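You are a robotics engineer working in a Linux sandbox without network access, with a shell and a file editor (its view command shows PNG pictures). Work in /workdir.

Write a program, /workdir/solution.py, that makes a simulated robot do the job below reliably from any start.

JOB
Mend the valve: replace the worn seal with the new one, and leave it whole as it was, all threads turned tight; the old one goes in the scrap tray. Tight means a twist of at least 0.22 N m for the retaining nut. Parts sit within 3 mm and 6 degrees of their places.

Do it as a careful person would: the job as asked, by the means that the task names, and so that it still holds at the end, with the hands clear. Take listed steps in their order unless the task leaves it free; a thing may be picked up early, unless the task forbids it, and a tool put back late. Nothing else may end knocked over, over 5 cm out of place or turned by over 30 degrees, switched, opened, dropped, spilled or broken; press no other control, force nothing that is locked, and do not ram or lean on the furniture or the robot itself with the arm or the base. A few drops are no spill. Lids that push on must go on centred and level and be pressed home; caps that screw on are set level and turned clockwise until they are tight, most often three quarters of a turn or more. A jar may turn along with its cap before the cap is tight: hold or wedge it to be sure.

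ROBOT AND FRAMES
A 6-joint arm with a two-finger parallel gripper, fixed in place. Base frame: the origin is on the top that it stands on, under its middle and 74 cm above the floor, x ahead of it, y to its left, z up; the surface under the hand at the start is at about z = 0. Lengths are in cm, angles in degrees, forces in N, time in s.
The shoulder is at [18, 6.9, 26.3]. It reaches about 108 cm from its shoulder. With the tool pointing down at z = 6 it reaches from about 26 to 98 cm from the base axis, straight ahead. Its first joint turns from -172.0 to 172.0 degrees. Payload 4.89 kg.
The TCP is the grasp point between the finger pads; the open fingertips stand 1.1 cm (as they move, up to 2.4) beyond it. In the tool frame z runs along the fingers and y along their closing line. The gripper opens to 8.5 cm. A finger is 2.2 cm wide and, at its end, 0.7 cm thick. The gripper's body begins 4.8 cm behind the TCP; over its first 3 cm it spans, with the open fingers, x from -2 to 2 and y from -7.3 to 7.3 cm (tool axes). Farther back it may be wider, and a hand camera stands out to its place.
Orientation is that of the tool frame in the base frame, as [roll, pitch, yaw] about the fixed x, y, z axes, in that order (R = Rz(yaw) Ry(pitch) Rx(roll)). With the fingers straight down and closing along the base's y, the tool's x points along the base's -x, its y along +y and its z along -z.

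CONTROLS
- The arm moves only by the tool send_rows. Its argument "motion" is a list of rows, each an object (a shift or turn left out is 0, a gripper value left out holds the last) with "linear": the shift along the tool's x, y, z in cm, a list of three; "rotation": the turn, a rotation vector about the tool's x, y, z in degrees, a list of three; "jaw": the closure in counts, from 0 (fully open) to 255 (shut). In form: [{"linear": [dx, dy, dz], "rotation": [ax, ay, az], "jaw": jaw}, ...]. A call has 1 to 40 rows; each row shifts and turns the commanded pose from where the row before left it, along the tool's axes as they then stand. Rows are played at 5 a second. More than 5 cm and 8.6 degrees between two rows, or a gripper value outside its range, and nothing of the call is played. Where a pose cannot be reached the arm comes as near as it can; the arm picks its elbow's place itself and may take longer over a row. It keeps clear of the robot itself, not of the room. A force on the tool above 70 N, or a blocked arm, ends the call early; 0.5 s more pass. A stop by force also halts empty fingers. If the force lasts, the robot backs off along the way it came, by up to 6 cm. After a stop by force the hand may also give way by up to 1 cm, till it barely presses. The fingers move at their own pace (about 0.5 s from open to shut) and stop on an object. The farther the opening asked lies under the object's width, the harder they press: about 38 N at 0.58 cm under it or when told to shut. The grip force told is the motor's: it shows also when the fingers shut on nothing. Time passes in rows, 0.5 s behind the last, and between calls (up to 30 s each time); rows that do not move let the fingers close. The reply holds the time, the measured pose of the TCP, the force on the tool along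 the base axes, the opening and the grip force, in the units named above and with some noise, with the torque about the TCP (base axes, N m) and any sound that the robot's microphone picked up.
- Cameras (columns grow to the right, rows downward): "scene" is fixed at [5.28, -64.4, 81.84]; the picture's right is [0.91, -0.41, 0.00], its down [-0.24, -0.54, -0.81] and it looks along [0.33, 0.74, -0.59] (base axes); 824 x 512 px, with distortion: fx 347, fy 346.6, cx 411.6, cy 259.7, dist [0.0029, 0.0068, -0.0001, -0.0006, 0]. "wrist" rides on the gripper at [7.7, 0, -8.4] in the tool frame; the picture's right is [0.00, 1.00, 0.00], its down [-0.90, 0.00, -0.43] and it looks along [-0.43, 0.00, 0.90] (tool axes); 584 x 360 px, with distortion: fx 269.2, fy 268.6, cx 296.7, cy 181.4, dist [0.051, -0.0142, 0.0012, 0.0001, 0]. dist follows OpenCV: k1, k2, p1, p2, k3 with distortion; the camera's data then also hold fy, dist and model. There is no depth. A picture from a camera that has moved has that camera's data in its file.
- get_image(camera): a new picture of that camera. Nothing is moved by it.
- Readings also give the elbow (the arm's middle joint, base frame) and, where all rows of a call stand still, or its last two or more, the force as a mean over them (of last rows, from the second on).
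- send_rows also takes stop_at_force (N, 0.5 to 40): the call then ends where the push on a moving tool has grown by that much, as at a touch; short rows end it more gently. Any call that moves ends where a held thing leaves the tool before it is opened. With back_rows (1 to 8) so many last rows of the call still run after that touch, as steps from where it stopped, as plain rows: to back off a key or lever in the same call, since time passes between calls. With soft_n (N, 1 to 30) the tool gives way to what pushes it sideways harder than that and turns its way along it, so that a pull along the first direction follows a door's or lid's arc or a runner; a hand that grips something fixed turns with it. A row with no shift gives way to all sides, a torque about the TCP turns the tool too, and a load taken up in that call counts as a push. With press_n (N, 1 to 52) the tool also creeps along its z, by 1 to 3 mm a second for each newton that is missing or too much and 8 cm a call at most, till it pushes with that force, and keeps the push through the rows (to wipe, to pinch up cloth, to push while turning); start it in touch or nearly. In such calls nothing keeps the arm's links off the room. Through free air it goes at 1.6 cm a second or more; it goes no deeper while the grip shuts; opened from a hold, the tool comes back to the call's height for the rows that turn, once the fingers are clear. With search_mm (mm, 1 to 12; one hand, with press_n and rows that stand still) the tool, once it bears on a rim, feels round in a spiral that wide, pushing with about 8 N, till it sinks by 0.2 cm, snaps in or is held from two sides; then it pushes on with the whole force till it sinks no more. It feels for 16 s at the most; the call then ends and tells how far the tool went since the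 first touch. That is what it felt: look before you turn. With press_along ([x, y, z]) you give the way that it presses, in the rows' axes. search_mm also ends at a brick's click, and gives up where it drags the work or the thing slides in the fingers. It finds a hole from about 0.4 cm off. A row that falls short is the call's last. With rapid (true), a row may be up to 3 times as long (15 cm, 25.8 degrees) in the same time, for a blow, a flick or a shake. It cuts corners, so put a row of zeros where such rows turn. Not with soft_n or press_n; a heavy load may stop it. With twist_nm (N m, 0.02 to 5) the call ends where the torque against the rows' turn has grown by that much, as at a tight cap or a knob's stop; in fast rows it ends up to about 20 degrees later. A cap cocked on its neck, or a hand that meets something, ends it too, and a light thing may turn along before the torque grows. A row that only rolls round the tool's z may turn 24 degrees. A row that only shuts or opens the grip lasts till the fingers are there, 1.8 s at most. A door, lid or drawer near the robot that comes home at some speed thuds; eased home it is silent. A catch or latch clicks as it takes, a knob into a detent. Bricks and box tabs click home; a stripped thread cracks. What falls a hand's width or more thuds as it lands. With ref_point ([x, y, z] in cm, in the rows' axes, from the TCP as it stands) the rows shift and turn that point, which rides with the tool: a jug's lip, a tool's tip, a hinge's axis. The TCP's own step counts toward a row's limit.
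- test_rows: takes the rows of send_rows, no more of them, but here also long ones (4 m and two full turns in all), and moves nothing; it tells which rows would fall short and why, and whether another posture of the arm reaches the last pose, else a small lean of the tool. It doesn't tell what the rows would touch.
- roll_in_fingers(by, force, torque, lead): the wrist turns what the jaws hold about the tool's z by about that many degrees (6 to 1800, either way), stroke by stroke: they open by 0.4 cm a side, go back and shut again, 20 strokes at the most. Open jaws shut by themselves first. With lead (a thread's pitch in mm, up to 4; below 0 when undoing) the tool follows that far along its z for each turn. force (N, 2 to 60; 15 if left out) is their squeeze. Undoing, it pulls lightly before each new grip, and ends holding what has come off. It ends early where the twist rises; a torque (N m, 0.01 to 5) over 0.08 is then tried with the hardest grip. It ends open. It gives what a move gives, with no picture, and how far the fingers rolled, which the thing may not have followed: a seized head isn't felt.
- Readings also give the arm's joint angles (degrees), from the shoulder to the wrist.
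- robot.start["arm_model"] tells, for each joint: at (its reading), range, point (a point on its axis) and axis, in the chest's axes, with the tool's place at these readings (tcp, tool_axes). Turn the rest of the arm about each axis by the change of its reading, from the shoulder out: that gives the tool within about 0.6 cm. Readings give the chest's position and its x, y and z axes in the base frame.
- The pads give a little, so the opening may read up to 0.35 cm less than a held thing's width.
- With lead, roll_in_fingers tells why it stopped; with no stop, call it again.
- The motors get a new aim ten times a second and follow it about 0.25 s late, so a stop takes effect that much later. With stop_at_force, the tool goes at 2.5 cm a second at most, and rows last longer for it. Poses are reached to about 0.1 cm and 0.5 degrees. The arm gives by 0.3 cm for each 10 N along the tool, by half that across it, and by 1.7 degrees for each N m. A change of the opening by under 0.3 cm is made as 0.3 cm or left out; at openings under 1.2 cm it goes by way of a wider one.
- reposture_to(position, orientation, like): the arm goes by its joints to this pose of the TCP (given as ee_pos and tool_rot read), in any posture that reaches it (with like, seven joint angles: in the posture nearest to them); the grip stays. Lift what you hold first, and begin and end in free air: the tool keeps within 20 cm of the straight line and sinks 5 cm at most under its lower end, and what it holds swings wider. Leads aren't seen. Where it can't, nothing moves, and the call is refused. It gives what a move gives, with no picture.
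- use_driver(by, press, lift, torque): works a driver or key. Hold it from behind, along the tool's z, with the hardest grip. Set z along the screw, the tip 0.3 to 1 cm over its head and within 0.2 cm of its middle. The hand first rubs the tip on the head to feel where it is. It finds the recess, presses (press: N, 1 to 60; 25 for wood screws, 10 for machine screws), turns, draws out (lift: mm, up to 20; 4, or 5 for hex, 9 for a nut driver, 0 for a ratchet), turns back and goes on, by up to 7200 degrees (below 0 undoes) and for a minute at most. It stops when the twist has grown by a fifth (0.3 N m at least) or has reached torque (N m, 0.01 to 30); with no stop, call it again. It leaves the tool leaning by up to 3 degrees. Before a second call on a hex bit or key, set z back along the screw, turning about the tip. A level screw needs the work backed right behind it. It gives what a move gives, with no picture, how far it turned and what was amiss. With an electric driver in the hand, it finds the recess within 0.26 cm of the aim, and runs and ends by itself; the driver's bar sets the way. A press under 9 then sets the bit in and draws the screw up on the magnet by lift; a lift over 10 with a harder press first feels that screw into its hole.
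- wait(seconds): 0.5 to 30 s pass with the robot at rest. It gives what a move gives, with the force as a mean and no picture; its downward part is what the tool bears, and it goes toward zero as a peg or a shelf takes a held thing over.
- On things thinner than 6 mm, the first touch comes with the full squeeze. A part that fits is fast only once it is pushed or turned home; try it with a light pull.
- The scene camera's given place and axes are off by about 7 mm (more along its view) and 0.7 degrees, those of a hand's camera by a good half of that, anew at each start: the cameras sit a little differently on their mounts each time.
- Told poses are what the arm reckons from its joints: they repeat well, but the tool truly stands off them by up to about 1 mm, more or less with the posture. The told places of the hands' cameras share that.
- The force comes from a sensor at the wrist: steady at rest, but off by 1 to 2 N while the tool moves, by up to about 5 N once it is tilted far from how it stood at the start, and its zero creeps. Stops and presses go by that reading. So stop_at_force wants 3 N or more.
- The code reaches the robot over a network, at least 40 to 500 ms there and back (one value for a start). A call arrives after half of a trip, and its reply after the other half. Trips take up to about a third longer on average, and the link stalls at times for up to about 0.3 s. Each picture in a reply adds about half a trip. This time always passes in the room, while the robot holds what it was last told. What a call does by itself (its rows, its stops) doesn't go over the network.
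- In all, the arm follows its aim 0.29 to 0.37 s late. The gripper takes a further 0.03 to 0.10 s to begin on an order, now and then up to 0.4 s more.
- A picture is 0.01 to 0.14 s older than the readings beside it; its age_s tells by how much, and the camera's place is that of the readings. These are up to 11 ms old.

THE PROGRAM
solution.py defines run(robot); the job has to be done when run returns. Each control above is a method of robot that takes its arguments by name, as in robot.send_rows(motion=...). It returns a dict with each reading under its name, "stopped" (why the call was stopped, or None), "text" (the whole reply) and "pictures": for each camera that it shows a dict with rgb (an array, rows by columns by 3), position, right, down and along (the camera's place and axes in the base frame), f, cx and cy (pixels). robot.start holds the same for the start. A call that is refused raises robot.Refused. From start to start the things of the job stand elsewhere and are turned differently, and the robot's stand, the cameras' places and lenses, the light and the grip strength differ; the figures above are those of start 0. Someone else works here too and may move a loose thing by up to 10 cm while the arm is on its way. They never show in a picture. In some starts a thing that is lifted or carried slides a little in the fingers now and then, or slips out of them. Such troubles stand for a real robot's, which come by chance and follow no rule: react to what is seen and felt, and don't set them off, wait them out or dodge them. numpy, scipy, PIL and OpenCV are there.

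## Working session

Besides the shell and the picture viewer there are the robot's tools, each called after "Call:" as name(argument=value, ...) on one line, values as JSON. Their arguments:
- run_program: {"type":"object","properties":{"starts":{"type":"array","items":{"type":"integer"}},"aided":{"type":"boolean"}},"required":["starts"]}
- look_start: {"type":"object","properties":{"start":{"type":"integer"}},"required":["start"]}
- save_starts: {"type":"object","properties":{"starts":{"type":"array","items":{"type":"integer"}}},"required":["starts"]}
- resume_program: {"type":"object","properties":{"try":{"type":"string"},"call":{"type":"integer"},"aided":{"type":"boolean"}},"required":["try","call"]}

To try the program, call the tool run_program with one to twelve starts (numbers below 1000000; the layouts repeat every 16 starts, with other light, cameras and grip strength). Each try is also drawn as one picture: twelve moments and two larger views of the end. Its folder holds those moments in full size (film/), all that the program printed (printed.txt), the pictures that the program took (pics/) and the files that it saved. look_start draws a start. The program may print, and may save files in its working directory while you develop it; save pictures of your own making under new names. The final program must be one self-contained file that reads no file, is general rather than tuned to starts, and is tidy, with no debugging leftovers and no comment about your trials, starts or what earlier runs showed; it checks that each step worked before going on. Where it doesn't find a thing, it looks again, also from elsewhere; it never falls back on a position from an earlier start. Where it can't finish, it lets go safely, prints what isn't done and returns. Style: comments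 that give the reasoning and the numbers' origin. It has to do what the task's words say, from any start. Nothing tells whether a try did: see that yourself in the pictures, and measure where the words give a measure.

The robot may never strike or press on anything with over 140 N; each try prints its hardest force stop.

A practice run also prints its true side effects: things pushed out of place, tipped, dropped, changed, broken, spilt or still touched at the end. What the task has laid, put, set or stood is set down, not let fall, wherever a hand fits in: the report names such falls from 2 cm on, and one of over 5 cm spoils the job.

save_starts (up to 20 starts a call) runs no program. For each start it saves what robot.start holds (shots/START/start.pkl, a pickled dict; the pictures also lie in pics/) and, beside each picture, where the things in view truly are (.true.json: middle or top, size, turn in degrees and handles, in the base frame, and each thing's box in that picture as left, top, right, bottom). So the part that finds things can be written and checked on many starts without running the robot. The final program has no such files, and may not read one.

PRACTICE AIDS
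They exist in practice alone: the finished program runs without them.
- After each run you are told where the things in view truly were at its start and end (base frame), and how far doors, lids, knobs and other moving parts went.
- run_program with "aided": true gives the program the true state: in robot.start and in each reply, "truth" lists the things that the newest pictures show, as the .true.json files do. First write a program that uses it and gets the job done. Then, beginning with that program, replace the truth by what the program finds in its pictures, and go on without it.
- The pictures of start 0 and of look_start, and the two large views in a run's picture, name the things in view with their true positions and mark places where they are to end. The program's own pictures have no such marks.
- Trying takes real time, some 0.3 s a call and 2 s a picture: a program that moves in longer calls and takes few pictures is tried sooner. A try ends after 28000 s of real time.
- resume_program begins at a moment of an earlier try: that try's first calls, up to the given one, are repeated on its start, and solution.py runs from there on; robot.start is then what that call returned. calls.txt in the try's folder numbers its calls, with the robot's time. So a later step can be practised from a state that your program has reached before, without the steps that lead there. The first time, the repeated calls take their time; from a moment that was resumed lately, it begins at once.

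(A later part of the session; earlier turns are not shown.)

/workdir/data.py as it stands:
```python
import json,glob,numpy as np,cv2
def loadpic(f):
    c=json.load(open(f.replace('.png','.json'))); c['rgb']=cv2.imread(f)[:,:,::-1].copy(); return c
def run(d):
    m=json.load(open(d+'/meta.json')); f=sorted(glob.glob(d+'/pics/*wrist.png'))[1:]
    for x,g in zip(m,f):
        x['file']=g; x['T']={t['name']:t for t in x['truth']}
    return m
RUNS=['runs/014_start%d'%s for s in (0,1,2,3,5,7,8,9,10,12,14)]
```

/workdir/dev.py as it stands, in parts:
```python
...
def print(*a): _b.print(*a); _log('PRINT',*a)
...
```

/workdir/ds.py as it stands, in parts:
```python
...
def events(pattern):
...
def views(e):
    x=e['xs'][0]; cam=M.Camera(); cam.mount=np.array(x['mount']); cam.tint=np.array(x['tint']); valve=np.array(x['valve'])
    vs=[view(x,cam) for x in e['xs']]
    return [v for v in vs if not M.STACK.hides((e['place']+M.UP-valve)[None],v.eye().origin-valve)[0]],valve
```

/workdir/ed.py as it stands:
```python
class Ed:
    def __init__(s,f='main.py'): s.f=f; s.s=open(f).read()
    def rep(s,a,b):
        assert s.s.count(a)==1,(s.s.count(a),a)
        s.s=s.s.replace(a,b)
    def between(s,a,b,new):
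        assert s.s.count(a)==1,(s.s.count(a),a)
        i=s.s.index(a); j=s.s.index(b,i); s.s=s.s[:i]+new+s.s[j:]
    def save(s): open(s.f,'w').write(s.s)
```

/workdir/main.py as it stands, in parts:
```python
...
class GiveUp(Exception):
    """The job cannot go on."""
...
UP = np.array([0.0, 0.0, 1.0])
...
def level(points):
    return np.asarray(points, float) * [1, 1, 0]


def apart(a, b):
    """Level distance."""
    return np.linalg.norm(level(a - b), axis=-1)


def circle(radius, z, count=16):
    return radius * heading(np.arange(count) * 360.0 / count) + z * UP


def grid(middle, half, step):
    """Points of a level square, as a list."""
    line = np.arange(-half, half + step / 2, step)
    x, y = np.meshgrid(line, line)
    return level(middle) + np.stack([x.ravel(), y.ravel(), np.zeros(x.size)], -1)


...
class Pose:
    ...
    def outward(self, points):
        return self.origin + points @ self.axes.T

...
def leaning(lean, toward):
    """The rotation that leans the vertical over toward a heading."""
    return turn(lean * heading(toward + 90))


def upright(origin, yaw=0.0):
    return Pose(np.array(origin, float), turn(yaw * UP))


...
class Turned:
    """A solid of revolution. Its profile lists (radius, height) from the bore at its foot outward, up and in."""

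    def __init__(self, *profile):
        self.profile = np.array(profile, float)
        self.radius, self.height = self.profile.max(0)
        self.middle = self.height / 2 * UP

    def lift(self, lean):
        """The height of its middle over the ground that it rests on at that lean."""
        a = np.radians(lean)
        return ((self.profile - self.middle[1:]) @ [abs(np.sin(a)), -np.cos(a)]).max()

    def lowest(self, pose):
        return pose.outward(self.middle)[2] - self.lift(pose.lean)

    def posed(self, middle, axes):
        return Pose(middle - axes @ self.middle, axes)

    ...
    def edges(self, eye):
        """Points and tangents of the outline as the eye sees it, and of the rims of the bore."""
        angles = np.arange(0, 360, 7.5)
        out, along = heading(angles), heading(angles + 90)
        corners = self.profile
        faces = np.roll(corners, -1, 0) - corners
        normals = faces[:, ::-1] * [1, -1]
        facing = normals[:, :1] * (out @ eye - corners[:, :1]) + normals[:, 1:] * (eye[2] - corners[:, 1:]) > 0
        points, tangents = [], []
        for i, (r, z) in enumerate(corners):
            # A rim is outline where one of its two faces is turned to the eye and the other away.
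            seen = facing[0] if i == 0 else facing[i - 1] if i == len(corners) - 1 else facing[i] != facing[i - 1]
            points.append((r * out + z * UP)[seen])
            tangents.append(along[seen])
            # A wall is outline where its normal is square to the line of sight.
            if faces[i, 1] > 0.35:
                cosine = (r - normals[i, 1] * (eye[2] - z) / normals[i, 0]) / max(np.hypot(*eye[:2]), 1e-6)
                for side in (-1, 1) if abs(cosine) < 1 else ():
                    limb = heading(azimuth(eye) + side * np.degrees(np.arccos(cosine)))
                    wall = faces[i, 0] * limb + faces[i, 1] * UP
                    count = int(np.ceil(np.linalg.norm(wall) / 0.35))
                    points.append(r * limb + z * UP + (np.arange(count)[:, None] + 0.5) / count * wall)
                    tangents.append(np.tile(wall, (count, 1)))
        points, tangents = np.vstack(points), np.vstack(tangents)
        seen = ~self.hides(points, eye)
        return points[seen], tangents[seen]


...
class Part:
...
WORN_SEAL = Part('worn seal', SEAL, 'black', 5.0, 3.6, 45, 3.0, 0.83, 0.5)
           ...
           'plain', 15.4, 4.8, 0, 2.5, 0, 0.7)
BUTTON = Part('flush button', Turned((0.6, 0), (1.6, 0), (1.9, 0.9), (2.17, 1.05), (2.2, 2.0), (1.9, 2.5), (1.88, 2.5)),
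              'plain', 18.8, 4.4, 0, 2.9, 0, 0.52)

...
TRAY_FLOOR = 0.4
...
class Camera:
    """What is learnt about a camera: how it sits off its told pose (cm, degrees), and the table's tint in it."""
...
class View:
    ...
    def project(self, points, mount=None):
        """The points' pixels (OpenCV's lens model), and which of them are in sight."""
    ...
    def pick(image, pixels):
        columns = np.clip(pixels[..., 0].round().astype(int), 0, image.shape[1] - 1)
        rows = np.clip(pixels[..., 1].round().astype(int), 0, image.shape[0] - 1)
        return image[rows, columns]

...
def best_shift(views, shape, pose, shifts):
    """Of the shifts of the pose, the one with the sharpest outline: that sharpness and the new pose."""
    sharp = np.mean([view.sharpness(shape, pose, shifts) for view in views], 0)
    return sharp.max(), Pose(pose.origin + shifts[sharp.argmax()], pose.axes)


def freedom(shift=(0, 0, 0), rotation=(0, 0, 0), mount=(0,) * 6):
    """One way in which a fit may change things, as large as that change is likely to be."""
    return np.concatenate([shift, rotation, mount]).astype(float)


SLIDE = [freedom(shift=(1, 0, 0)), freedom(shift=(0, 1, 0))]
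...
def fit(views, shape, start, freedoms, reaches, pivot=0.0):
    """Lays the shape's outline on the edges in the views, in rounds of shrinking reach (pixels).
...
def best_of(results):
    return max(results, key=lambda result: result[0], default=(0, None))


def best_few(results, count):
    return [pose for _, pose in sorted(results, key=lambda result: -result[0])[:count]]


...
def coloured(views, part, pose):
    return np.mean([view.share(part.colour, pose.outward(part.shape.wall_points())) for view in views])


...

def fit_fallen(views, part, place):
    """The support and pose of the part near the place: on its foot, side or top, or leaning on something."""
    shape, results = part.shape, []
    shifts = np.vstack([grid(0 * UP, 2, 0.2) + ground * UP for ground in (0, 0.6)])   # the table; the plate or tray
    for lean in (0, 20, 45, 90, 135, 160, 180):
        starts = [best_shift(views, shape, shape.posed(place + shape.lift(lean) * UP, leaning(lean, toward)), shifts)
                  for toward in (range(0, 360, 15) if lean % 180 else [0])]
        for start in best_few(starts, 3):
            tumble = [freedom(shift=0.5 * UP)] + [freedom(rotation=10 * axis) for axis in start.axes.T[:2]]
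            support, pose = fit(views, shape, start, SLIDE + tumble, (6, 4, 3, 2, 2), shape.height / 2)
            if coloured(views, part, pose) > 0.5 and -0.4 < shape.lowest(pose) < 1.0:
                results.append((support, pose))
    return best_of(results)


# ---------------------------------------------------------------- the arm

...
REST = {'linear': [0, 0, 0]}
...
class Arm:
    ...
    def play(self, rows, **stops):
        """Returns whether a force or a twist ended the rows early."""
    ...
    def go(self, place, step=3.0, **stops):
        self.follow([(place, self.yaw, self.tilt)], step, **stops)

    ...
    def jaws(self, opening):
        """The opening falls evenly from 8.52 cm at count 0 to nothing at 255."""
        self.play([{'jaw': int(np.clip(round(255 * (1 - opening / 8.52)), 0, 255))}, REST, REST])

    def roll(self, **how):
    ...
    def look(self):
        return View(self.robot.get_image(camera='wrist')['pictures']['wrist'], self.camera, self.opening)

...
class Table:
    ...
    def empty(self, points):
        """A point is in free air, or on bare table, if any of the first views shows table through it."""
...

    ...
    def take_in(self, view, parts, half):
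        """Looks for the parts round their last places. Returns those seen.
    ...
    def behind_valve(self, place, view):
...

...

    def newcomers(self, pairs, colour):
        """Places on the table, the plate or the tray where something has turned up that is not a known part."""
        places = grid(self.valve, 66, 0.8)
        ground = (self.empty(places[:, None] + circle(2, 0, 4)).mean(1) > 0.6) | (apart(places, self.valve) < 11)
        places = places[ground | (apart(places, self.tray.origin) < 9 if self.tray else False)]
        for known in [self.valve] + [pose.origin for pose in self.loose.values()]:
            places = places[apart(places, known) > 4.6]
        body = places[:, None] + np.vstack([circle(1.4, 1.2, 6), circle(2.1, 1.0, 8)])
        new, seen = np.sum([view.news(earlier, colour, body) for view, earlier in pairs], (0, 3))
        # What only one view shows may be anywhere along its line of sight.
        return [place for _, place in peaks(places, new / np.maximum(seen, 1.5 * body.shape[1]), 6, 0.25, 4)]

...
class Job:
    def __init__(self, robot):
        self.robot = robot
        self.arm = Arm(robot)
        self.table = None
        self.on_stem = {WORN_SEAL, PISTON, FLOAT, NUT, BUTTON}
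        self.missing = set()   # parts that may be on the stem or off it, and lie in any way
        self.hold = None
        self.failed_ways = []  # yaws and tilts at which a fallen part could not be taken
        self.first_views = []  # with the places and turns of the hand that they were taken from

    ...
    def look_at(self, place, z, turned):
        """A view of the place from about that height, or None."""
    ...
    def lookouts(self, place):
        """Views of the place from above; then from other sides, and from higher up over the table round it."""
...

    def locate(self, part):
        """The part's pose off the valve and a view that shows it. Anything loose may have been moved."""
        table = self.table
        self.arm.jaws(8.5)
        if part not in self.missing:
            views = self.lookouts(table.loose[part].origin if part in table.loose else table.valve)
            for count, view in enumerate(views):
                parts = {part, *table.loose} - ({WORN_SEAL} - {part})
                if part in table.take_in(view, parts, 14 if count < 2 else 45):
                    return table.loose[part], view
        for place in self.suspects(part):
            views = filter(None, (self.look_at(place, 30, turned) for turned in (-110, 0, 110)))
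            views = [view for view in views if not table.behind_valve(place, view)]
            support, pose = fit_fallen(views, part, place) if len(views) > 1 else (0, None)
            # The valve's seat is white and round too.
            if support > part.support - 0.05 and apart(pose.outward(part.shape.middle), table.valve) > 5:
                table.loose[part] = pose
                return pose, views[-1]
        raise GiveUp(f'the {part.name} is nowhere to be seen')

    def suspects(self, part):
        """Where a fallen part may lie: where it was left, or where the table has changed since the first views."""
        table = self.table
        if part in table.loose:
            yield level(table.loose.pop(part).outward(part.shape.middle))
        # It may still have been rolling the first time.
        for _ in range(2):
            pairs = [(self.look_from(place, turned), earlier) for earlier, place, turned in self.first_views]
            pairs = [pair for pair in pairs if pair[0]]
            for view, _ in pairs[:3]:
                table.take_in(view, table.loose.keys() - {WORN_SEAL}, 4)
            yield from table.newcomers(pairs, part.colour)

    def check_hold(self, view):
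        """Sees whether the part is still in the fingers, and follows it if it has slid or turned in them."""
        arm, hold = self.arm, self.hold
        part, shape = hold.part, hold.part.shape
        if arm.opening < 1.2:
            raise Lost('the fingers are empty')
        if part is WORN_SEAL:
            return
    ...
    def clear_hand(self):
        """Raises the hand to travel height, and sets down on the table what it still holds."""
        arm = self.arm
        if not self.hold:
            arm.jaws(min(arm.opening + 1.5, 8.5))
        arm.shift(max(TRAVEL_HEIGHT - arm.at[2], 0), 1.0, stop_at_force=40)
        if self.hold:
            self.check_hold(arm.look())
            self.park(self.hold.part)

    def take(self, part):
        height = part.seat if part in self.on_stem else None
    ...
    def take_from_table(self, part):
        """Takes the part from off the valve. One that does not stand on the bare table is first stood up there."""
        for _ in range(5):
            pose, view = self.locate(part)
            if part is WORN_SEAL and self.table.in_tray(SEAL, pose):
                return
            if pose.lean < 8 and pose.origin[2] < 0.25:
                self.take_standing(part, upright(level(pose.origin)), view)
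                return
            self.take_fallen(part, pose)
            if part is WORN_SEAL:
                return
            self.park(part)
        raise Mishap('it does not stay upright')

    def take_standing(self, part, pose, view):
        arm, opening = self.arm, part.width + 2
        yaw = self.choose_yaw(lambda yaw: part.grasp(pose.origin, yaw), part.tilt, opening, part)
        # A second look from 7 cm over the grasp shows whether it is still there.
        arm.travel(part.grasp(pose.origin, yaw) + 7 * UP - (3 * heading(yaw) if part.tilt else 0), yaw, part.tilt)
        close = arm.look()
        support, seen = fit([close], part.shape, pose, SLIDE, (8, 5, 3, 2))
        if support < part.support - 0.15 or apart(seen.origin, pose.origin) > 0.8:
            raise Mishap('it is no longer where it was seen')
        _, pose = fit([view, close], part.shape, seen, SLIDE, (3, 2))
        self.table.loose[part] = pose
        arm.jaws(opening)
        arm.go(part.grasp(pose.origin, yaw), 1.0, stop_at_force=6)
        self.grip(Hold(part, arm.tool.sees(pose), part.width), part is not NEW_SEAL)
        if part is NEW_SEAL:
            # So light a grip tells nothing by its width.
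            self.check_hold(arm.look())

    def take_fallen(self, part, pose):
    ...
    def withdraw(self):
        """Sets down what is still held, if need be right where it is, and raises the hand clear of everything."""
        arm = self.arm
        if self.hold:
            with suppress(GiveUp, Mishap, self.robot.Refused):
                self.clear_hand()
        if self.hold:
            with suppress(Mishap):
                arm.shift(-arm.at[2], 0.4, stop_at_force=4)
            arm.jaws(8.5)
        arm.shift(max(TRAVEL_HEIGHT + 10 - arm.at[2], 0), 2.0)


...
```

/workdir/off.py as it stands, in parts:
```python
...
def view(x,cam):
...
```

```bash
cd /workdir && cat dev.py && cat drop.py && cat t15.py && cat ds.py && cat off.py && ls runs
```

```text
# ================= development wrapper
import json as _json, time as _time, traceback as _tb, builtins as _b
_L=open('log.txt','w',buffering=1); _T={}; _M=[]; _S={'n':0,'job':None}
def _log(*a): _b.print(*a,file=_L)
def print(*a): _b.print(*a); _log('PRINT',*a)
def _r(x,n=2): return np.round(np.array(x,float),n).tolist()
class _Proxy:
    def __init__(s,r): s.r=r; s.start=r.start; s.Refused=r.Refused; s.note(r.start)
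    def note(s,r):
        for t in r.get('truth',[]):
            if 'centre' in t: _T[t['name']]=t
            elif t['name']=='valve scrap': _T['tray']={'centre':t['top'],'tilt':0,'yaw':t['yaw']}
    def __getattr__(s,k):
        def f(**kw):
            r=getattr(s.r,k)(**kw); s.note(r); _S['n']+=1; who=[x.name for x in _tb.extract_stack()[:-1] if x.name not in('f','g','play','follow','<lambda>','<genexpr>')][-2:]
            if k=='test_rows':
                if 'every row' not in r['text']: _log(_S['n'],'test',r['text'][:110])
            elif k=='get_image':
                j=_S['job']; a=j.arm
                _M.append(dict(cam=kw['camera'],who=who,call=_S['n'],w=a.opening,ee=a.reply['ee_pos'],rot=a.reply['tool_rot'],truth=r.get('truth',[]),mount=a.camera.mount.tolist(),tint=a.camera.tint.tolist(),valve=None if j.table is None else j.table.valve.tolist(),part=_S.get('part'),held=None if j.hold is None else [j.hold.pose.origin.tolist(),j.hold.pose.axes.tolist()],loose={p.name:q.origin.tolist() for p,q in j.table.loose.items()} if j.table else None))
                _json.dump(_M,open('meta.json','w')); _log(_S['n'],'look',who)
            else:
                ex=[l[:60] for l in r['text'].split('\n') if l.startswith(('heard','out of','fingers r'))]; h=''
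                t=_T.get(_S.get('part'))
                if t and _S['job'].hold is not None: h=(_r(np.array(t['centre'])-r['ee_pos'],1),t['tilt'])
                _log(_S['n'],'/'.join(who),r['clock'],r['ee_pos'],'F',_r(r.get('mean force',r['contact_force']),1),'Tz',r['ft_torque'][2],'w',r['grip_width'],h,ex or '',(r['stopped'] or '')[:50])
            return r
        return f
def _hook(cls,name,after=None,before=None):
    old=getattr(cls,name)
    def g(s,*a,**k):
        if before: before(s,*a)
        r=old(s,*a,**k)
        if after: after(s,r,*a)
        return r
    setattr(cls,name,g)
def _err(part,pose):
    t=_T.get(part.name)
    return t and (_r(pose.outward(part.shape.height/2*UP)-t['centre']),'lean',_r(np.degrees(np.arccos(np.clip(pose.axes[2,2],-1,1))),0),t['tilt'])
def _b4(s,part,d): _S['part']=part.name; _log('=====',part.name,d.__name__)
_hook(Job,'bring',before=_b4)
_hook(Job,'survey',lambda s,r:_log('## valve',_r(s.table.valve),_T.get('piston',{}).get('centre'),'mount',_r(s.arm.camera.mount),'tray',s.table.tray and _r(s.table.tray.origin),_T.get('tray'),[_err(p,q) for p,q in s.table.loose.items()]))
_hook(Job,'locate',lambda s,r,p:_log('## locate',p.name,_r(r[0].origin),_err(p,r[0])))
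_hook(Job,'grip',before=lambda s,h,f:_log('## grip',h.part.name,_err(h.part,s.arm.tool.carries(h.pose))))
_hook(Job,'check_hold',lambda s,r,v:_log('## hold',s.hold.part.name,_err(s.hold.part,s.arm.tool.carries(s.hold.pose))))
_hook(Job,'height_on_stem',lambda s,r,p:_log('## height',p.name,r and round(r,2),_T.get(p.name,{}).get('foot_top_z')))
_hook(Job,'choose_yaw',lambda s,r,tcp,*a:_log('## yaw',round(r-s.arm.bearing(tcp(0))),'crowd',round(s.table.crowding(*s.arm.balls(tcp(r),r,a[0],a[1]),a[2]),1)))
_hook(Job,'choose_parking',lambda s,r,p:_log('## park',_r(r-s.table.valve,0)))
_hook(Job,'choose_righting',lambda s,r,p,q:_log('## righting',_r(r[0]),'turned',round(r[1]-s.arm.bearing(r[0])),'tilt',r[2],'->',round(r[3].tilt),'goal',r[3].lean,'cost',round(s.hand_cost(*r[:3],r[3].width+1.4,p),1)))
_hook(Table,'newcomers',lambda s,r,p,c:_log('## newcomers',_r(r,0),_T.get(_S.get('part'),{}).get('centre')))
_ff=fit_fallen
def fit_fallen(v,p,q):
    r=_ff(v,p,q); _log('## fallen',p.name,len(v),_r(q,0),round(r[0],2),r[1] and _err(p,r[1])); return r
_fs=fit_on_stem
def fit_on_stem(v,p,q):
    r=_fs(v,p,q); _log('## stemfit',p.name,len(v),round(r[0],2),r[1] and round(r[1].origin[2],2)); return r
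_hook(Job,'twist_home',lambda s,r:_log('## twist',r))
_hook(Job,'__init__',lambda s,r,*a:_S.update(job=s))
_run=run
def run(robot):
    t=_time.process_time()
    try: _run(_Proxy(robot))
    except Exception: _log(_tb.format_exc()); raise
    finally: _log('cpu',_time.process_time()-t)


# ================= forced drops (development only)
def _drop(job,part,rng):
    arm,table=job.arm,job.table
    job.bring(part,lambda p:None)
    for _ in range(30):
        u=rng.random()
        if u<0.2: place=table.valve+rng.uniform(4,9)*heading(rng.uniform(0,360)); z=28
        elif u<(0.8 if part is WORN_SEAL else 0.3): place=table.tray.origin+rng.uniform(2,7)*heading(rng.uniform(0,360)); z=rng.uniform(11,16)
        else:
            place=table.valve+rng.uniform(15,24)*heading(rng.uniform(0,360)); z=rng.uniform(9,15)
            if not table.empty(place+np.vstack([circle(5,0),circle(11,0)])).all() or arm.radius(place)<40: continue
        if any(apart(place,q.origin)<7 for p,q in table.loose.items() if p is not part): continue
        tilt=job.hold.tilt+rng.choice([-1,1])*(rng.uniform(0,25) if u<0.2 else rng.uniform(40,110))
        if not -65<tilt<46: continue
        try:
            yaw=job.choose_yaw(lambda y:place+z*UP,tilt,8,part)
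            arm.travel(place+z*UP,yaw,tilt)
        except OutOfReach: continue
        break
    _log('@@@@ DROP',part.name,_r(place-table.valve,0),round(z),round(tilt-job.hold.tilt))
    arm.robot.send_rows(motion=[{'jaw':0},REST,REST]); arm.play([REST]*3)
    job.hold=None; table.loose.pop(part,None); job.missing.add(part)
    arm.shift(max(TRAVEL_HEIGHT-arm.at[2],0),2.0)
    job.bring(part,lambda p:_log('@@@@ GOT',p.name,_T.get(p.name,{}).get('tilt')) or (job.scrap if p is WORN_SEAL else job.park)(p))
def _run(robot):
    job=Job(robot); job.survey(); rng=np.random.default_rng(int(abs(job.table.valve[0]*1000+robot.start['pictures']['wrist']['f']*1e4)))
    for part in PLAN:
        try: _drop(job,part,rng)
        except GiveUp as g:
            print('GIVEUP',part.name,g); job.withdraw(); job.hold=None
            if part in job.on_stem: break
    job.withdraw()
PLAN=[BUTTON,NUT,FLOAT,PISTON,WORN_SEAL,NEW_SEAL]
from ds import *
import sys,time
from multiprocessing import Pool
class Creased(M.Turned):
    def edges(self, eye):
        p,t=super().edges(eye)
        angles=np.arange(0,360,7.5); out,along=M.heading(angles),M.heading(angles+90); c=self.profile
        faces=np.roll(c,-1,0)-c; n=faces[:,::-1]*[1,-1]
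        facing=n[:,:1]*(out@eye-c[:,:1])+n[:,1:]*(eye[2]-c[:,1:])>0
        P,T=[],[]
        for i in self.creases:
            s=facing[i]&facing[i-1]; P.append((c[i,0]*out+c[i,1]*M.UP)[s]); T.append(along[s])
        P,T=np.vstack(P),np.vstack(T); s=~self.hides(P,eye) if len(P) else np.zeros(0,bool)
        return np.vstack([p,P[s]]),np.vstack([t,T[s]])
prof=((0.63,0),(1.15,0),(1.85,0.75),(2.0,1.3),(2.2,1.35),(2.2,2.0),(1.9,2.5),(1.88,2.5))
B=Creased(*prof); B.creases=(1,2,5)
SH={'old':M.BUTTON.shape,'new':M.Turned(*prof),'crease':B}
def hyp(vs,part,shape,place,grounds):
    res=[]
    shifts=np.vstack([M.grid(0*M.UP,2,0.2)+g*M.UP for g in grounds])
    for lean in (0,20,45,90,135,160,180):
        starts=[M.best_shift(vs,shape,shape.posed(place+shape.lift(lean)*M.UP,M.leaning(lean,t)),shifts) for t in (range(0,360,15) if lean%180 else [0])]
        for st in M.best_few(starts,2):
            tumble=[M.freedom(shift=0.2*M.UP)]+[M.freedom(rotation=10*a) for a in st.axes.T[:2]] if lean%180 else [M.freedom(shift=0.1*M.UP)]
            s,p=M.fit(vs,shape,st,M.SLIDE+tumble,(6,4,3,2,2) if lean%180 else (4,3,2),shape.height/2)
            res.append((s,p.lean,shape.lowest(p),p.outward(shape.middle)))
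    return res
def f(e):
    vs,valve=views(e)
    if len(vs)<2: return ''
    out='%s %s %s n%d %s'%(e['d'][5:],e['place'][:2],e['t'] and e['t']['tilt'],len(vs),'valve' if M.apart(e['place'],valve)<9 else '')
    for k,shape in SH.items():
        r=hyp(vs,M.BUTTON,shape,e['place'],(0,0.4))
        ok=lambda q:e['t'] and abs(q[1]-e['t']['tilt'])<12 and np.linalg.norm(q[3]-e['t']['centre'])<0.6
        g=max([q for q in r if ok(q)],key=lambda q:q[0],default=(0,0,0)); b=max([q for q in r if not ok(q)],key=lambda q:q[0])
        out+=' | %s %.2f(%.1f) vs %.2f(%d,%.1f)'%(k,g[0],g[2],b[0],b[1],b[2])
    return out
if __name__=='__main__':
    E=[e for e in events('runs/02[67]_*') if e['name']=='flush button']
    keep=[];seen=[]
    for e in E:
        if not any(e['d']==d and M.apart(e['place'],p)<2.5 for d,p in seen): keep.append(e); seen.append((e['d'],e['place']))
    for o in Pool(2).map(f,keep): print(o)
from off import *
import re
PARTS={p.name:p for p in (M.BUTTON,M.NUT,M.FLOAT,M.PISTON,M.WORN_SEAL,M.NEW_SEAL)}
def events(pattern):
    E=[]
    for d in sorted(glob.glob(pattern)):
        m={x['call']:x for x in load(d)}; looks=[]
        for l in open(d+'/log.txt'):
            k=re.match(r'(\d+) look ',l)
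            if k: looks.append(int(k.group(1)))
            k=re.match(r'## fallen (.*?) (\d) \[([-\d.]+), ([-\d.]+)',l)
            if k:
                xs=[m[c] for c in looks[-3:]]; place=np.array([float(k.group(3)),float(k.group(4)),0]); name=k.group(1)
                t=[t for x in xs for t in x['truth'] if t['name']==name and M.apart(np.array(t['centre']),place)<3 and t['centre'][2]<5]
                near=[t['name'] for x in xs for t in x['truth'] if 'centre' in t and M.apart(np.array(t['centre']),place)<6 and t['centre'][2]<5]
                E.append(dict(d=d,name=name,xs=xs,place=place,t=t[0] if t else None,near=sorted(set(near))))
    return E
def views(e):
    x=e['xs'][0]; cam=M.Camera(); cam.mount=np.array(x['mount']); cam.tint=np.array(x['tint']); valve=np.array(x['valve'])
    vs=[view(x,cam) for x in e['xs']]
    return [v for v in vs if not M.STACK.hides((e['place']+M.UP-valve)[None],v.eye().origin-valve)[0]],valve
import json,glob,pickle,numpy as np,cv2,importlib
import main as M
from data import loadpic
def load(d):
    m=json.load(open(d+'/meta.json')); fs=sorted(glob.glob(d+'/pics/*.png'),key=lambda f:int(f.split('/')[-1].split('_')[0]))[2:]
    T={}
    for x,f in zip(m,fs):
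        x['file']=f
        for t in x['truth']:
            if 'centre' in t: T[t['name']]=t
            elif t['name']=='valve scrap': T['tray']={'centre':t['top'],'yaw':t['yaw']}
        x['T']=dict(T)
    return m
class FakeRobot:
    start={'arm_model':{'point':[[6.0,0,0]]},'ee_pos':[50,0,40],'tool_rot':[180,0,180],'grip_width':8.5}
def view(x,cam):
    return M.View(loadpic(x['file']),cam,x['w'] if x['cam']=='wrist' else None)
def job(d):
    import re
    m=load(d); line=[l for l in open(d+'/log.txt') if l.startswith('## valve')][0]
    nums=re.findall(r'\[([^\[\]]*)\]',line)
    valve=np.array(eval('['+nums[0]+']')); mount=np.array(eval('['+re.search(r'mount \[([^\]]*)\]',line).group(1)+']'))
    j=M.Job(FakeRobot()); j.arm.camera.mount=mount
    k=[i for i,x in enumerate(m) if x['cam']=='scene'][0]
    j.arm.camera.tint=np.array(m[k]['tint'])
    views=[view(x,j.arm.camera) for x in m[:k]]
    sc=view(m[k],M.Camera()); sc.camera.tint=sc.tint_at(valve+M.ROUND_PLATE)
    j.table=M.Table(valve,views+[sc])
    j.arm.reachable_way=lambda *a:True
    return j,m,views
SURV=sorted(glob.glob('runs/018_*')+glob.glob('runs/019_*'))
002_start4
003_start4
004_start4
005_start4
006_start4
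007_start4
008_start4
009_start4
010_start4
011_start4
012_start4
013_start4
014_start0
014_start1
014_start10
014_start12
014_start14
014_start2
014_start3
014_start5
014_start6
014_start7
014_start8
014_start9
015_start5
016_start6
017_start4
018_start16
018_start17
018_start18
018_start19
018_start20
018_start21
018_start22
018_start23
019_start24
019_start25
019_start26
019_start27
019_start28
019_start29
019_start30
019_start31
020_start32
020_start33
020_start34
020_start35
020_start36
020_start37
020_start38
020_start39
020_start40
020_start41
020_start42
020_start43
021_start43
022_start43
023_start34
023_start35
023_start36
023_start38
023_start42
023_start43
023_start44
023_start45
023_start46
023_start47
023_start54
023_start58
024_start54
025_start54
026_start48
026_start49
026_start50
026_start51
027_start48
027_start49
027_start50
027_start51
```

```bash
cd /workdir && for d in runs/01[489]_* runs/02[03]_*; do if [ -f $d/printed.txt ]; then n=$(grep -c . $d/printed.txt); echo "$d: $(tr '\n' '|' < $d/printed.txt | cut -c1-230)"; fi; done | grep -v ": The valve is whole on its new seal, the nut is tight, and the worn seal lies in the scrap tray.|$" | head -50; grep -h -B3 -A3 "jaws.*left the tool\|jaws.*a held" runs/02[67]_*/log.txt | cut -c1-200 | head -40
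```

```text
runs/014_start0: 
runs/014_start10: 
runs/014_start12: 
runs/014_start2: 
runs/014_start5: 
runs/014_start7: 
runs/014_start8: 
runs/014_start9: 
runs/020_start32: float: it does not go down the stem; trying again|The valve is whole on its new seal, the nut is tight, and the worn seal lies in the scrap tray.|
runs/020_start33: retaining nut: it slipped out of the fingers; trying again|float: it is no longer where it was seen; trying again|The valve is whole on its new seal, the nut is tight, and the worn seal lies in the scrap tray.|
runs/020_start34: Stopped: there is no room for the retaining nut. Not done: take off the retaining nut; take off the float; take off the piston; lay the worn seal in the scrap tray; put on the new seal; put on the piston; put on the float; put on 
runs/020_start35: new seal: it has slid in the fingers; trying again|new seal: it has slid in the fingers; trying again|new seal: it has slid in the fingers; trying again|The valve is whole on its new seal, the nut is tight, and the worn seal lies 
runs/020_start36: float: the arm cannot get there; trying again|float: the arm cannot get there; trying again|float: the arm cannot get there; trying again|float: the arm cannot get there; trying again|float: the arm cannot get there; trying again|
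runs/020_start37: new seal: the fingers are empty; trying again|The valve is whole on its new seal, the nut is tight, and the worn seal lies in the scrap tray.|
runs/020_start38: piston: it does not go down the stem; trying again|Stopped: the float is nowhere to be seen. Not done: put on the float; put on the retaining nut; tighten the retaining nut; put on the flush button.|
runs/020_start39: new seal: it has slid in the fingers; trying again|The valve is whole on its new seal, the nut is tight, and the worn seal lies in the scrap tray.|
runs/020_start40: new seal: it has slid in the fingers; trying again|flush button: it is no longer where it was seen; trying again|The valve is whole on its new seal, the nut is tight, and the worn seal lies in the scrap tray.|
runs/020_start42: worn seal: the arm cannot get there; trying again|worn seal: the arm cannot get there; trying again|worn seal: the arm cannot get there; trying again|worn seal: the arm cannot get there; trying again|worn seal: the arm cannot get 
runs/020_start43: float: it does not go down the stem; trying again|float: it does not go down the stem; trying again|float: it does not go down the stem; trying again|float: it does not go down the stem; trying again|float: it does not go down the
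runs/023_start38: retaining nut: the arm cannot get there; trying again|retaining nut: the arm cannot get there; trying again|retaining nut: the arm cannot get there; trying again|retaining nut: the arm cannot get there; trying again|piston: it is 
runs/023_start44: retaining nut: it slipped out of the fingers; trying again|The valve is whole on its new seal, the nut is tight, and the worn seal lies in the scrap tray.|
runs/023_start45: new seal: the fingers are empty; trying again|The valve is whole on its new seal, the nut is tight, and the worn seal lies in the scrap tray.|
runs/023_start46: float: it slipped out of the fingers; trying again|float: it is no longer where it was seen; trying again|worn seal: it slipped out of the fingers; trying again|Stopped: the worn seal is nowhere to be seen. Not done: lay the worn 
runs/023_start47: flush button: it slipped out of the fingers; trying again|flush button: it is no longer where it was seen; trying again|Stopped: the flush button is nowhere to be seen. Not done: take off the flush button; take off the retaining n
runs/023_start54: retaining nut: the arm cannot get there; trying again|retaining nut: it does not come off its thread; trying again|retaining nut: the arm cannot get there; trying again|retaining nut: the arm cannot get there; trying again|retaini
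runs/023_start58: flush button: it slipped out of the fingers; trying again|The valve is whole on its new seal, the nut is tight, and the worn seal lies in the scrap tray.|
811 take_standing/jaws 1712.8 [70.48, 1.83, 9.98] F [-1.3, -1.5, -0.5] Tz 0.14 w 5.64   
812 take_standing/go 1716.9 [73.15, 3.27, 3.07] F [-1.3, -1.8, -0.5] Tz 0.15 w 5.64   
## grip new seal ([-0.04, -0.03, 0.0], 'lean', 0.0, 0)
813 grip/jaws 1718.6 [73.11, 3.24, 3.04] F [-1.6, -1.4, 0.3] Tz 0.1 w 3.17   stopped in row 3: the held thing left the tool; th
PRINT new seal: it slipped out of the fingers; trying again
814 clear_hand/jaws 1720.5 [73.11, 3.24, 3.04] F [-1.5, -1.4, -0.3] Tz 0.1 w 4.63   
815 clear_hand/shift 1731.8 [72.99, 3.12, 27.99] F [-1.5, -1.4, -1.0] Tz 0.1 w 4.63   
--
774 take_standing/jaws 1806.2 [76.09, 0.23, 9.96] F [0.5, 0.6, 0.0] Tz 0.06 w 5.64   
775 take_standing/go 1810.4 [76.68, 3.25, 3.03] F [-0.2, 0.1, 0.2] Tz 0.0 w 5.64   
## grip new seal ([0.1, -0.12, 0.0], 'lean', 0.0, 0)
776 grip/jaws 1812.3 [76.78, 3.27, 3.05] F [-0.1, 0.4, 0.4] Tz 0.04 w 3.23   stopped in row 3: the held thing left the tool; th
PRINT new seal: it slipped out of the fingers; trying again
777 clear_hand/jaws 1814.1 [76.79, 3.27, 3.08] F [0.2, 0.6, 0.0] Tz 0.04 w 4.72   
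778 clear_hand/shift 1825.4 [76.75, 3.26, 27.98] F [0.0, 0.5, -0.8] Tz 0.06 w 4.72   
```

```bash
cd /workdir && cp main.py main_v3.py && cat > t16.py <<'E'
from ds import *
E=[e for e in events('runs/02[67]_*') if e['name']=='flush button' and e['t']]
rows=[]
for e in E:
    vs,valve=views(e); t=e['t']; print(e['d'],e['place'],t['centre'],t['tilt'],len(vs))
    row=[]
    for x in e['xs']:
        cam=M.Camera(); cam.mount=np.array(x['mount']); v=view(x,cam); p,_=v.project(np.array(t['centre'])[None]); u,w=p[0].astype(int)
        im=cv2.imread(x['file']); im=cv2.copyMakeBorder(im,40,40,40,40,cv2.BORDER_CONSTANT)
        c=im[max(w,0):w+80,max(u,0):u+80]
        row.append(cv2.resize(c,(200,200),interpolation=cv2.INTER_CUBIC) if c.size else np.zeros((200,200,3),np.uint8))
    rows.append(np.hstack(row))
while len(rows)%2: rows.append(rows[0]*0)
cv2.imwrite('btn.png',np.vstack([np.hstack(rows[i:i+2]) for i in range(0,min(len(rows),10),2)]))
E
python3 t16.py
```

```text
runs/026_start48 [ 82. -42.   0.] [81.8, -43.2, 1.7] 0 3
runs/026_start49 [83. 12.  0.] [83.0, 13.8, 2.1] 47 3
runs/026_start49 [84. 14.  0.] [83.0, 13.8, 2.1] 47 3
runs/026_start49 [83. 14.  0.] [83.0, 14.0, 2.1] 47 3
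runs/026_start49 [84. 15.  0.] [83.0, 14.0, 2.1] 47 3
runs/026_start49 [83. 15.  0.] [83.1, 14.2, 2.1] 47 3
runs/026_start49 [84. 15.  0.] [83.1, 14.2, 2.1] 47 3
runs/026_start49 [83. 15.  0.] [83.2, 14.3, 2.1] 47 3
runs/026_start49 [84. 15.  0.] [83.2, 14.3, 2.1] 47 3
runs/026_start50 [55. 20.  0.] [55.3, 18.3, 2.2] 134 3
runs/026_start50 [55. 18.  0.] [55.3, 18.3, 2.2] 134 3
runs/026_start50 [55. 18.  0.] [55.3, 18.3, 2.2] 134 3
runs/026_start50 [55. 18.  0.] [55.3, 18.3, 2.2] 134 3
runs/026_start50 [55. 18.  0.] [55.3, 18.3, 2.2] 134 3
runs/026_start50 [55. 18.  0.] [55.3, 18.3, 2.2] 134 3
runs/026_start50 [55. 18.  0.] [55.3, 18.3, 2.2] 134 3
runs/026_start50 [55. 18.  0.] [55.3, 18.3, 2.2] 134 3
runs/026_start51 [ 49. -14.   0.] [48.8, -14.1, 1.3] 0 3
runs/026_start51 [ 45. -11.   0.] [44.6, -11.3, 1.3] 0 3
runs/027_start49 [107.  -2.   0.] [107.7, -3.2, 1.3] 0 3
runs/027_start49 [108.  -3.   0.] [107.7, -3.2, 1.3] 0 3
runs/027_start49 [108.  -3.   0.] [107.7, -3.2, 1.3] 0 3
runs/027_start49 [108.  -3.   0.] [107.7, -3.2, 1.3] 0 3
runs/027_start49 [108.  -3.   0.] [107.7, -3.2, 1.3] 0 3
runs/027_start49 [108.  -3.   0.] [107.7, -3.2, 1.3] 0 3
runs/027_start49 [ 59. -13.   0.] [59.8, -14.7, 1.3] 0 3
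runs/027_start50 [ 70. -14.   0.] [70.2, -14.4, 1.3] 180 3
runs/027_start50 [ 43. -10.   0.] [42.8, -9.4, 1.3] 0 3
runs/027_start51 [100.  -7.   0.] [101.1, -7.2, 1.3] 180 3
runs/027_start51 [101.  -7.   0.] [101.1, -7.2, 1.3] 180 3
runs/027_start51 [ 54. -27.   0.] [53.8, -27.2, 1.7] 47 3
runs/027_start51 [ 53. -23.   0.] [53.4, -22.5, 1.3] 0 3
runs/027_start51 [ 52. -27.   0.] [51.9, -27.5, 1.7] 47 3
runs/027_start51 [ 59. -22.   0.] [58.6, -22.8, 1.3] 180 3
```

```bash
cd /workdir && cat > t16.py <<'E'
from ds import *
E=[e for e in events('runs/02[67]_*') if e['name']=='flush button' and e['t'] and e['t']['tilt'] in (0,180)]
keep=[];seen=[]
for e in E:
    if not any(e['d']==d and M.apart(e['place'],p)<2.5 for d,p in seen): keep.append(e); seen.append((e['d'],e['place']))
rows=[]
for e in keep:
    vs,valve=views(e); t=e['t']; print(e['d'],e['place'],t['centre'],t['tilt'],len(vs))
    row=[]
    for x in e['xs']:
        cam=M.Camera(); cam.mount=np.array(x['mount']); v=view(x,cam); p,_=v.project(np.array(t['centre'])[None]); u,w=p[0].astype(int)
        im=cv2.imread(x['file']); im=cv2.copyMakeBorder(im,30,30,30,30,cv2.BORDER_CONSTANT)
        c=im[max(w,0):w+60,max(u,0):u+60]
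        row.append(cv2.resize(c,(180,180),interpolation=cv2.INTER_CUBIC) if c.size else np.zeros((180,180,3),np.uint8))
    rows.append(np.hstack(row))
while len(rows)%2: rows.append(rows[0]*0)
cv2.imwrite('btn.png',np.vstack([np.hstack(rows[i:i+2]) for i in range(0,min(len(rows),10),2)]))
E
python3 t16.py
```

```text
runs/026_start48 [ 82. -42.   0.] [81.8, -43.2, 1.7] 0 3
runs/026_start51 [ 49. -14.   0.] [48.8, -14.1, 1.3] 0 3
runs/026_start51 [ 45. -11.   0.] [44.6, -11.3, 1.3] 0 3
runs/027_start49 [107.  -2.   0.] [107.7, -3.2, 1.3] 0 3
runs/027_start49 [ 59. -13.   0.] [59.8, -14.7, 1.3] 0 3
runs/027_start50 [ 70. -14.   0.] [70.2, -14.4, 1.3] 180 3
runs/027_start50 [ 43. -10.   0.] [42.8, -9.4, 1.3] 0 3
runs/027_start51 [100.  -7.   0.] [101.1, -7.2, 1.3] 180 3
runs/027_start51 [ 53. -23.   0.] [53.4, -22.5, 1.3] 0 3
runs/027_start51 [ 59. -22.   0.] [58.6, -22.8, 1.3] 180 3
```

View /workdir/btn.png

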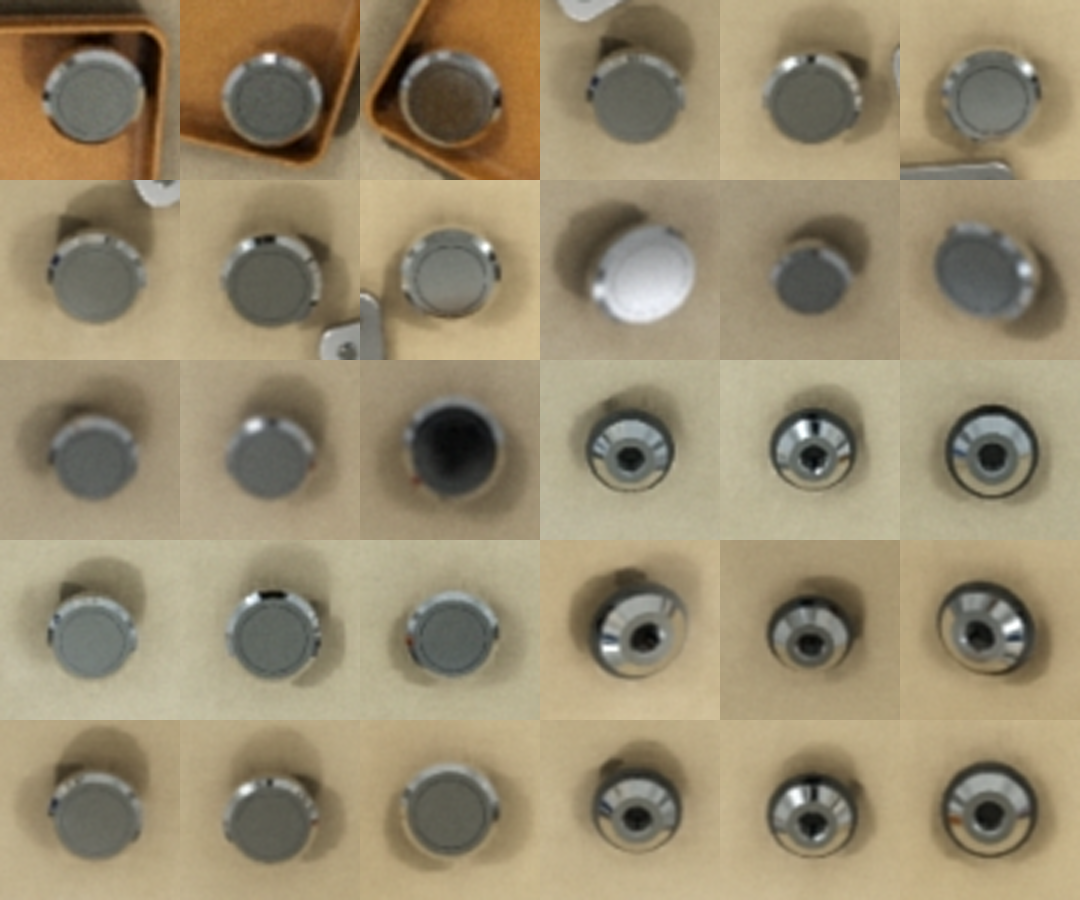

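```bash
cd /workdir && cat > e1.py <<'E'
from ed import Ed
e=Ed()
e.rep('''    """A solid of revolution. Its profile lists (radius, height) from the bore at its foot outward, up and in."""

    def __init__(self, *profile):
        self.profile = np.array(profile, float)
''','''    """A solid of revolution. Its profile lists (radius, height) from the bore at its foot outward, up and in.

    `creases` numbers the corners that show even within the outline, as those between chrome faces do.
    """

    def __init__(self, *profile, creases=()):
        self.profile = np.array(profile, float)
        self.creases = creases
''')
e.rep('''            seen = facing[0] if i == 0 else facing[i - 1] if i == len(corners) - 1 else facing[i] != facing[i - 1]
''','''            seen = facing[0] if i == 0 else facing[i - 1] if i == len(corners) - 1 else facing[i] != facing[i - 1]
            if i in self.creases:
                seen = facing[i] | facing[i - 1]
''')
e.rep('''BUTTON = Part('flush button', Turned((0.6, 0), (1.6, 0), (1.9, 0.9), (2.17, 1.05), (2.2, 2.0), (1.9, 2.5), (1.88, 2.5)),
              'plain', 18.8, 4.4, 0, 2.9, 0, 0.52)''','''BUTTON = Part('flush button', Turned((0.63, 0), (1.15, 0), (1.85, 0.75), (2.0, 1.3), (2.2, 1.35), (2.2, 2.0), (1.9, 2.5),
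                                     (1.88, 2.5), creases=(1, 2, 5)),
              'plain', 18.8, 4.4, 0, 2.9, 0, 0.52)''')
e.between('def fit_fallen(views, part, place):','# ---------------------------------------------------------------- the arm','''def shows_socket(views, middle):
    """Whether the button's upper face has the dark socket in it. Its outline is much the same either way up."""
    def light(view, radius):
        return np.median(view.pick(view.light, view.project(middle + circle(radius, BUTTON.shape.height / 2))[0]))
    return np.median([light(view, 0.95) - light(view, 0.3) for view in views]) > 0.3


def fit_fallen(views, part, place, grounds):
    """The support and pose of the part near the place, resting in any way on ground at one of these heights."""
    shape, results = part.shape, []
    shifts = np.vstack([grid(0 * UP, 2, 0.2) + ground * UP for ground in grounds])
    for lean in (0, 20, 45, 90, 135, 160, 180):
        flat = lean % 180 == 0
        starts = [best_shift(views, shape, shape.posed(place + shape.lift(lean) * UP, leaning(lean, toward)), shifts)
                  for toward in ([0] if flat else range(0, 360, 15))]
        for start in best_few(starts, 3):
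            tumble = [] if flat else [freedom(rotation=10 * axis) for axis in start.axes.T[:2]]
            support, pose = fit(views, shape, start, SLIDE + [freedom(shift=0.2 * UP)] + tumble,
                                (4, 3, 2) if flat else (6, 4, 3, 2, 2), shape.height / 2)
            if part is BUTTON and not 25 < pose.lean < 155 and shows_socket(views, pose.outward(shape.middle)) == (pose.lean < 90):
                continue
            # A fit that is free to tumble always matches a little better, so lying flat gets a lead.
            if coloured(views, part, pose) > 0.5 and -0.35 < shape.lowest(pose) < max(grounds) + 0.35:
                results.append((support + 0.03 * flat, pose))
    return best_of(results)


''')
e.rep('''        self.play([{'jaw': int(np.clip(round(255 * (1 - opening / 8.52)), 0, 255))}, REST, REST])
''','''        count = int(np.clip(round(255 * (1 - opening / 8.52)), 0, 255))
        self.reply = self.robot.send_rows(motion=[{'jaw': count}, REST, REST])
''')
e.between('    def newcomers(self, pairs, colour):','        for known in [self.valve]','''    def grounds(self, place):
        """The heights that a thing fallen there may rest on: the table, the valve's plate, the tray's floor."""
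        rests = [(0.7, self.valve, 12)] + ([(TRAY_FLOOR, self.tray.origin, 9)] if self.tray else [])
        return [0] + [height for height, middle, reach in rests if apart(place, middle) < reach]

    def open_ground(self, places):
        """Which places are on the plate, in the tray, or on table that was bare at first."""
        bare = self.empty(level(places)[..., None, :] + circle(3.3, 0, 8)).mean(-1) > 0.6
        return bare | (apart(places, self.valve) < 11) | (apart(places, self.tray.origin) < 9 if self.tray else False)

    def newcomers(self, pairs, colour):
        """Places on open ground where something has turned up that is not a known part."""
        places = grid(self.valve, 66, 0.8)
        places = places[self.open_ground(places)]
''')
e.between('    def locate(self, part):','    def suspects(self, part):','''    def locate(self, part):
        """The part's pose off the valve and a view that shows it. Anything loose may have been moved."""
        self.arm.jaws(8.5)
        searches = [self.search_standing, self.search_fallen]
        for search in reversed(searches) if part in self.missing else searches:
            view = search(part)
            if view:
                return self.table.loose[part], view
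        raise GiveUp(f'the {part.name} is nowhere to be seen')

    def search_standing(self, part):
        table = self.table
        parts = {part, *table.loose} - ({WORN_SEAL} - {part})
        for count, view in enumerate(self.lookouts(table.loose[part].origin if part in table.loose else table.valve)):
            if part in table.take_in(view, parts, 14 if count < 2 else 45):
                return view
        return None

    def search_fallen(self, part):
        """Looks at each suspect place from three sides, until a match leaves no doubt."""
        table, best, found = self.table, part.support - 0.04, None
        for place in self.suspects(part):
            views = filter(None, (self.look_at(place, 30, turned) for turned in (-110, 0, 110)))
            views = [view for view in views if not table.behind_valve(place, view)]
            support, pose = fit_fallen(views, part, place, table.grounds(place)) if len(views) > 1 else (0, None)
            if pose is None:
                continue
            # The valve's seat is white and round too, so a match beside it counts for less.
            middle = pose.outward(part.shape.middle)
            support -= np.interp(apart(middle, table.valve), [4.5, 5, 8, 9], [1, 0.1, 0.1, 0])
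            if support > best and table.open_ground(middle):
                best, found = support, (pose, views[-1])
            if best > part.support + 0.05:
                break
        if found is None:
            return None
        table.loose[part], view = found
        return view

''')
e.rep('''                    self.hold = None
                    self.table.loose.pop(part, None)
''','''                    self.hold = None
''')
e.rep('''                self.take_standing(part, upright(level(pose.origin)), view)
                return
''','''                # Beyond the reach of its usual grasp, it is fetched like a fallen part.
                with suppress(OutOfReach):
                    return self.take_standing(part, upright(level(pose.origin)), view)
''')
e.rep('''            # So light a grip tells nothing by its width.
            self.check_hold(arm.look())
''','''            # So light a grip tells nothing by its width; 7 cm up, no neighbour can hide it from the camera.
            arm.go(arm.at + 7 * UP, 1.5)
            self.check_hold(arm.look())
''')
e.rep('''        if self.hold:
            with suppress(GiveUp, Mishap, self.robot.Refused):
                self.clear_hand()
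        if self.hold:
''','''        with suppress(GiveUp, Mishap, self.robot.Refused):
            self.clear_hand()
        if self.hold:
''')
e.save()
E
python3 e1.py && python3 -c "import main" && grep -n "def between" -A8 ed.py && sed -i 's/^def fit_fallen(v,p,q):/def fit_fallen(v,p,q,g):/; s/r=_ff(v,p,q);/r=_ff(v,p,q,g);/' dev.py && cat t12.py
```

```text
6:    def between(s,a,b,new):
7-        assert s.s.count(a)==1,(s.s.count(a),a)
8-        i=s.s.index(a); j=s.s.index(b,i); s.s=s.s[:i]+new+s.s[j:]
9-    def save(s): open(s.f,'w').write(s.s)
from off import *
import sys
from multiprocessing import Pool
order=[M.NEW_SEAL,M.PISTON,M.FLOAT,M.NUT,M.BUTTON]
def hs(v,valve,part):
    res=[]
    for z in np.arange(part.seat, M.STEM_TOP + 0.5, 1.0):
        _, start = M.best_shift([v], part.shape, M.upright(valve + z * M.UP), np.outer(np.arange(-5, 6) / 10, M.UP))
        s, pose = M.fit([v], part.shape, start, [M.freedom(shift=0.3 * M.UP)], (3, 2))
        c=v.share(part.colour, pose.outward(part.shape.wall_points()))
        if c > 0.5: res.append((round(s,2), round(pose.origin[2],1)))
    return max(res,default=(0,0))
def f(d):
    out=[]
    try: m=load(d)
    except Exception as e: return out
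    for x in m:
        if 'side_view' in x['who'] and x.get('part'):
            cam=M.Camera(); cam.mount=np.array(x['mount']); cam.tint=np.array(x['tint']); v=view(x,cam); valve=np.array(x['valve'])
            names={t['name']:t for t in x['truth'] if 'centre' in t}
            def on(p):
                t=x['T'].get(p.name); return t is not None and M.apart(np.array(t['centre']),valve)<1 and p.name in names
            p=[q for q in order+[M.WORN_SEAL] if q.name==x['part']][0]
            out.append((p.name,on(p),hs(v,valve,p),x['file']))
            if on(p) and p in order[:-1]:
                q=order[order.index(p)+1]
                if not on(q): out.append((q.name,False,hs(v,valve,q),x['file']))
    return out
if __name__=='__main__':
    R=sum(Pool(8).map(f,sorted(glob.glob('runs/02[0-36]_*'))),[])
    for p in order+[M.WORN_SEAL]:
        for on in (True,False):
            r=sorted([x for x in R if x[0]==p.name and x[1]==on],key=lambda x:x[2][0],reverse=not on)
            print(p.name,on,len(r),[(float(x[2][0]),float(x[2][1])) for x in r[:8]], r[0][3] if r else '')
    import pickle; pickle.dump(R,open('v/R.pkl','wb'))
```

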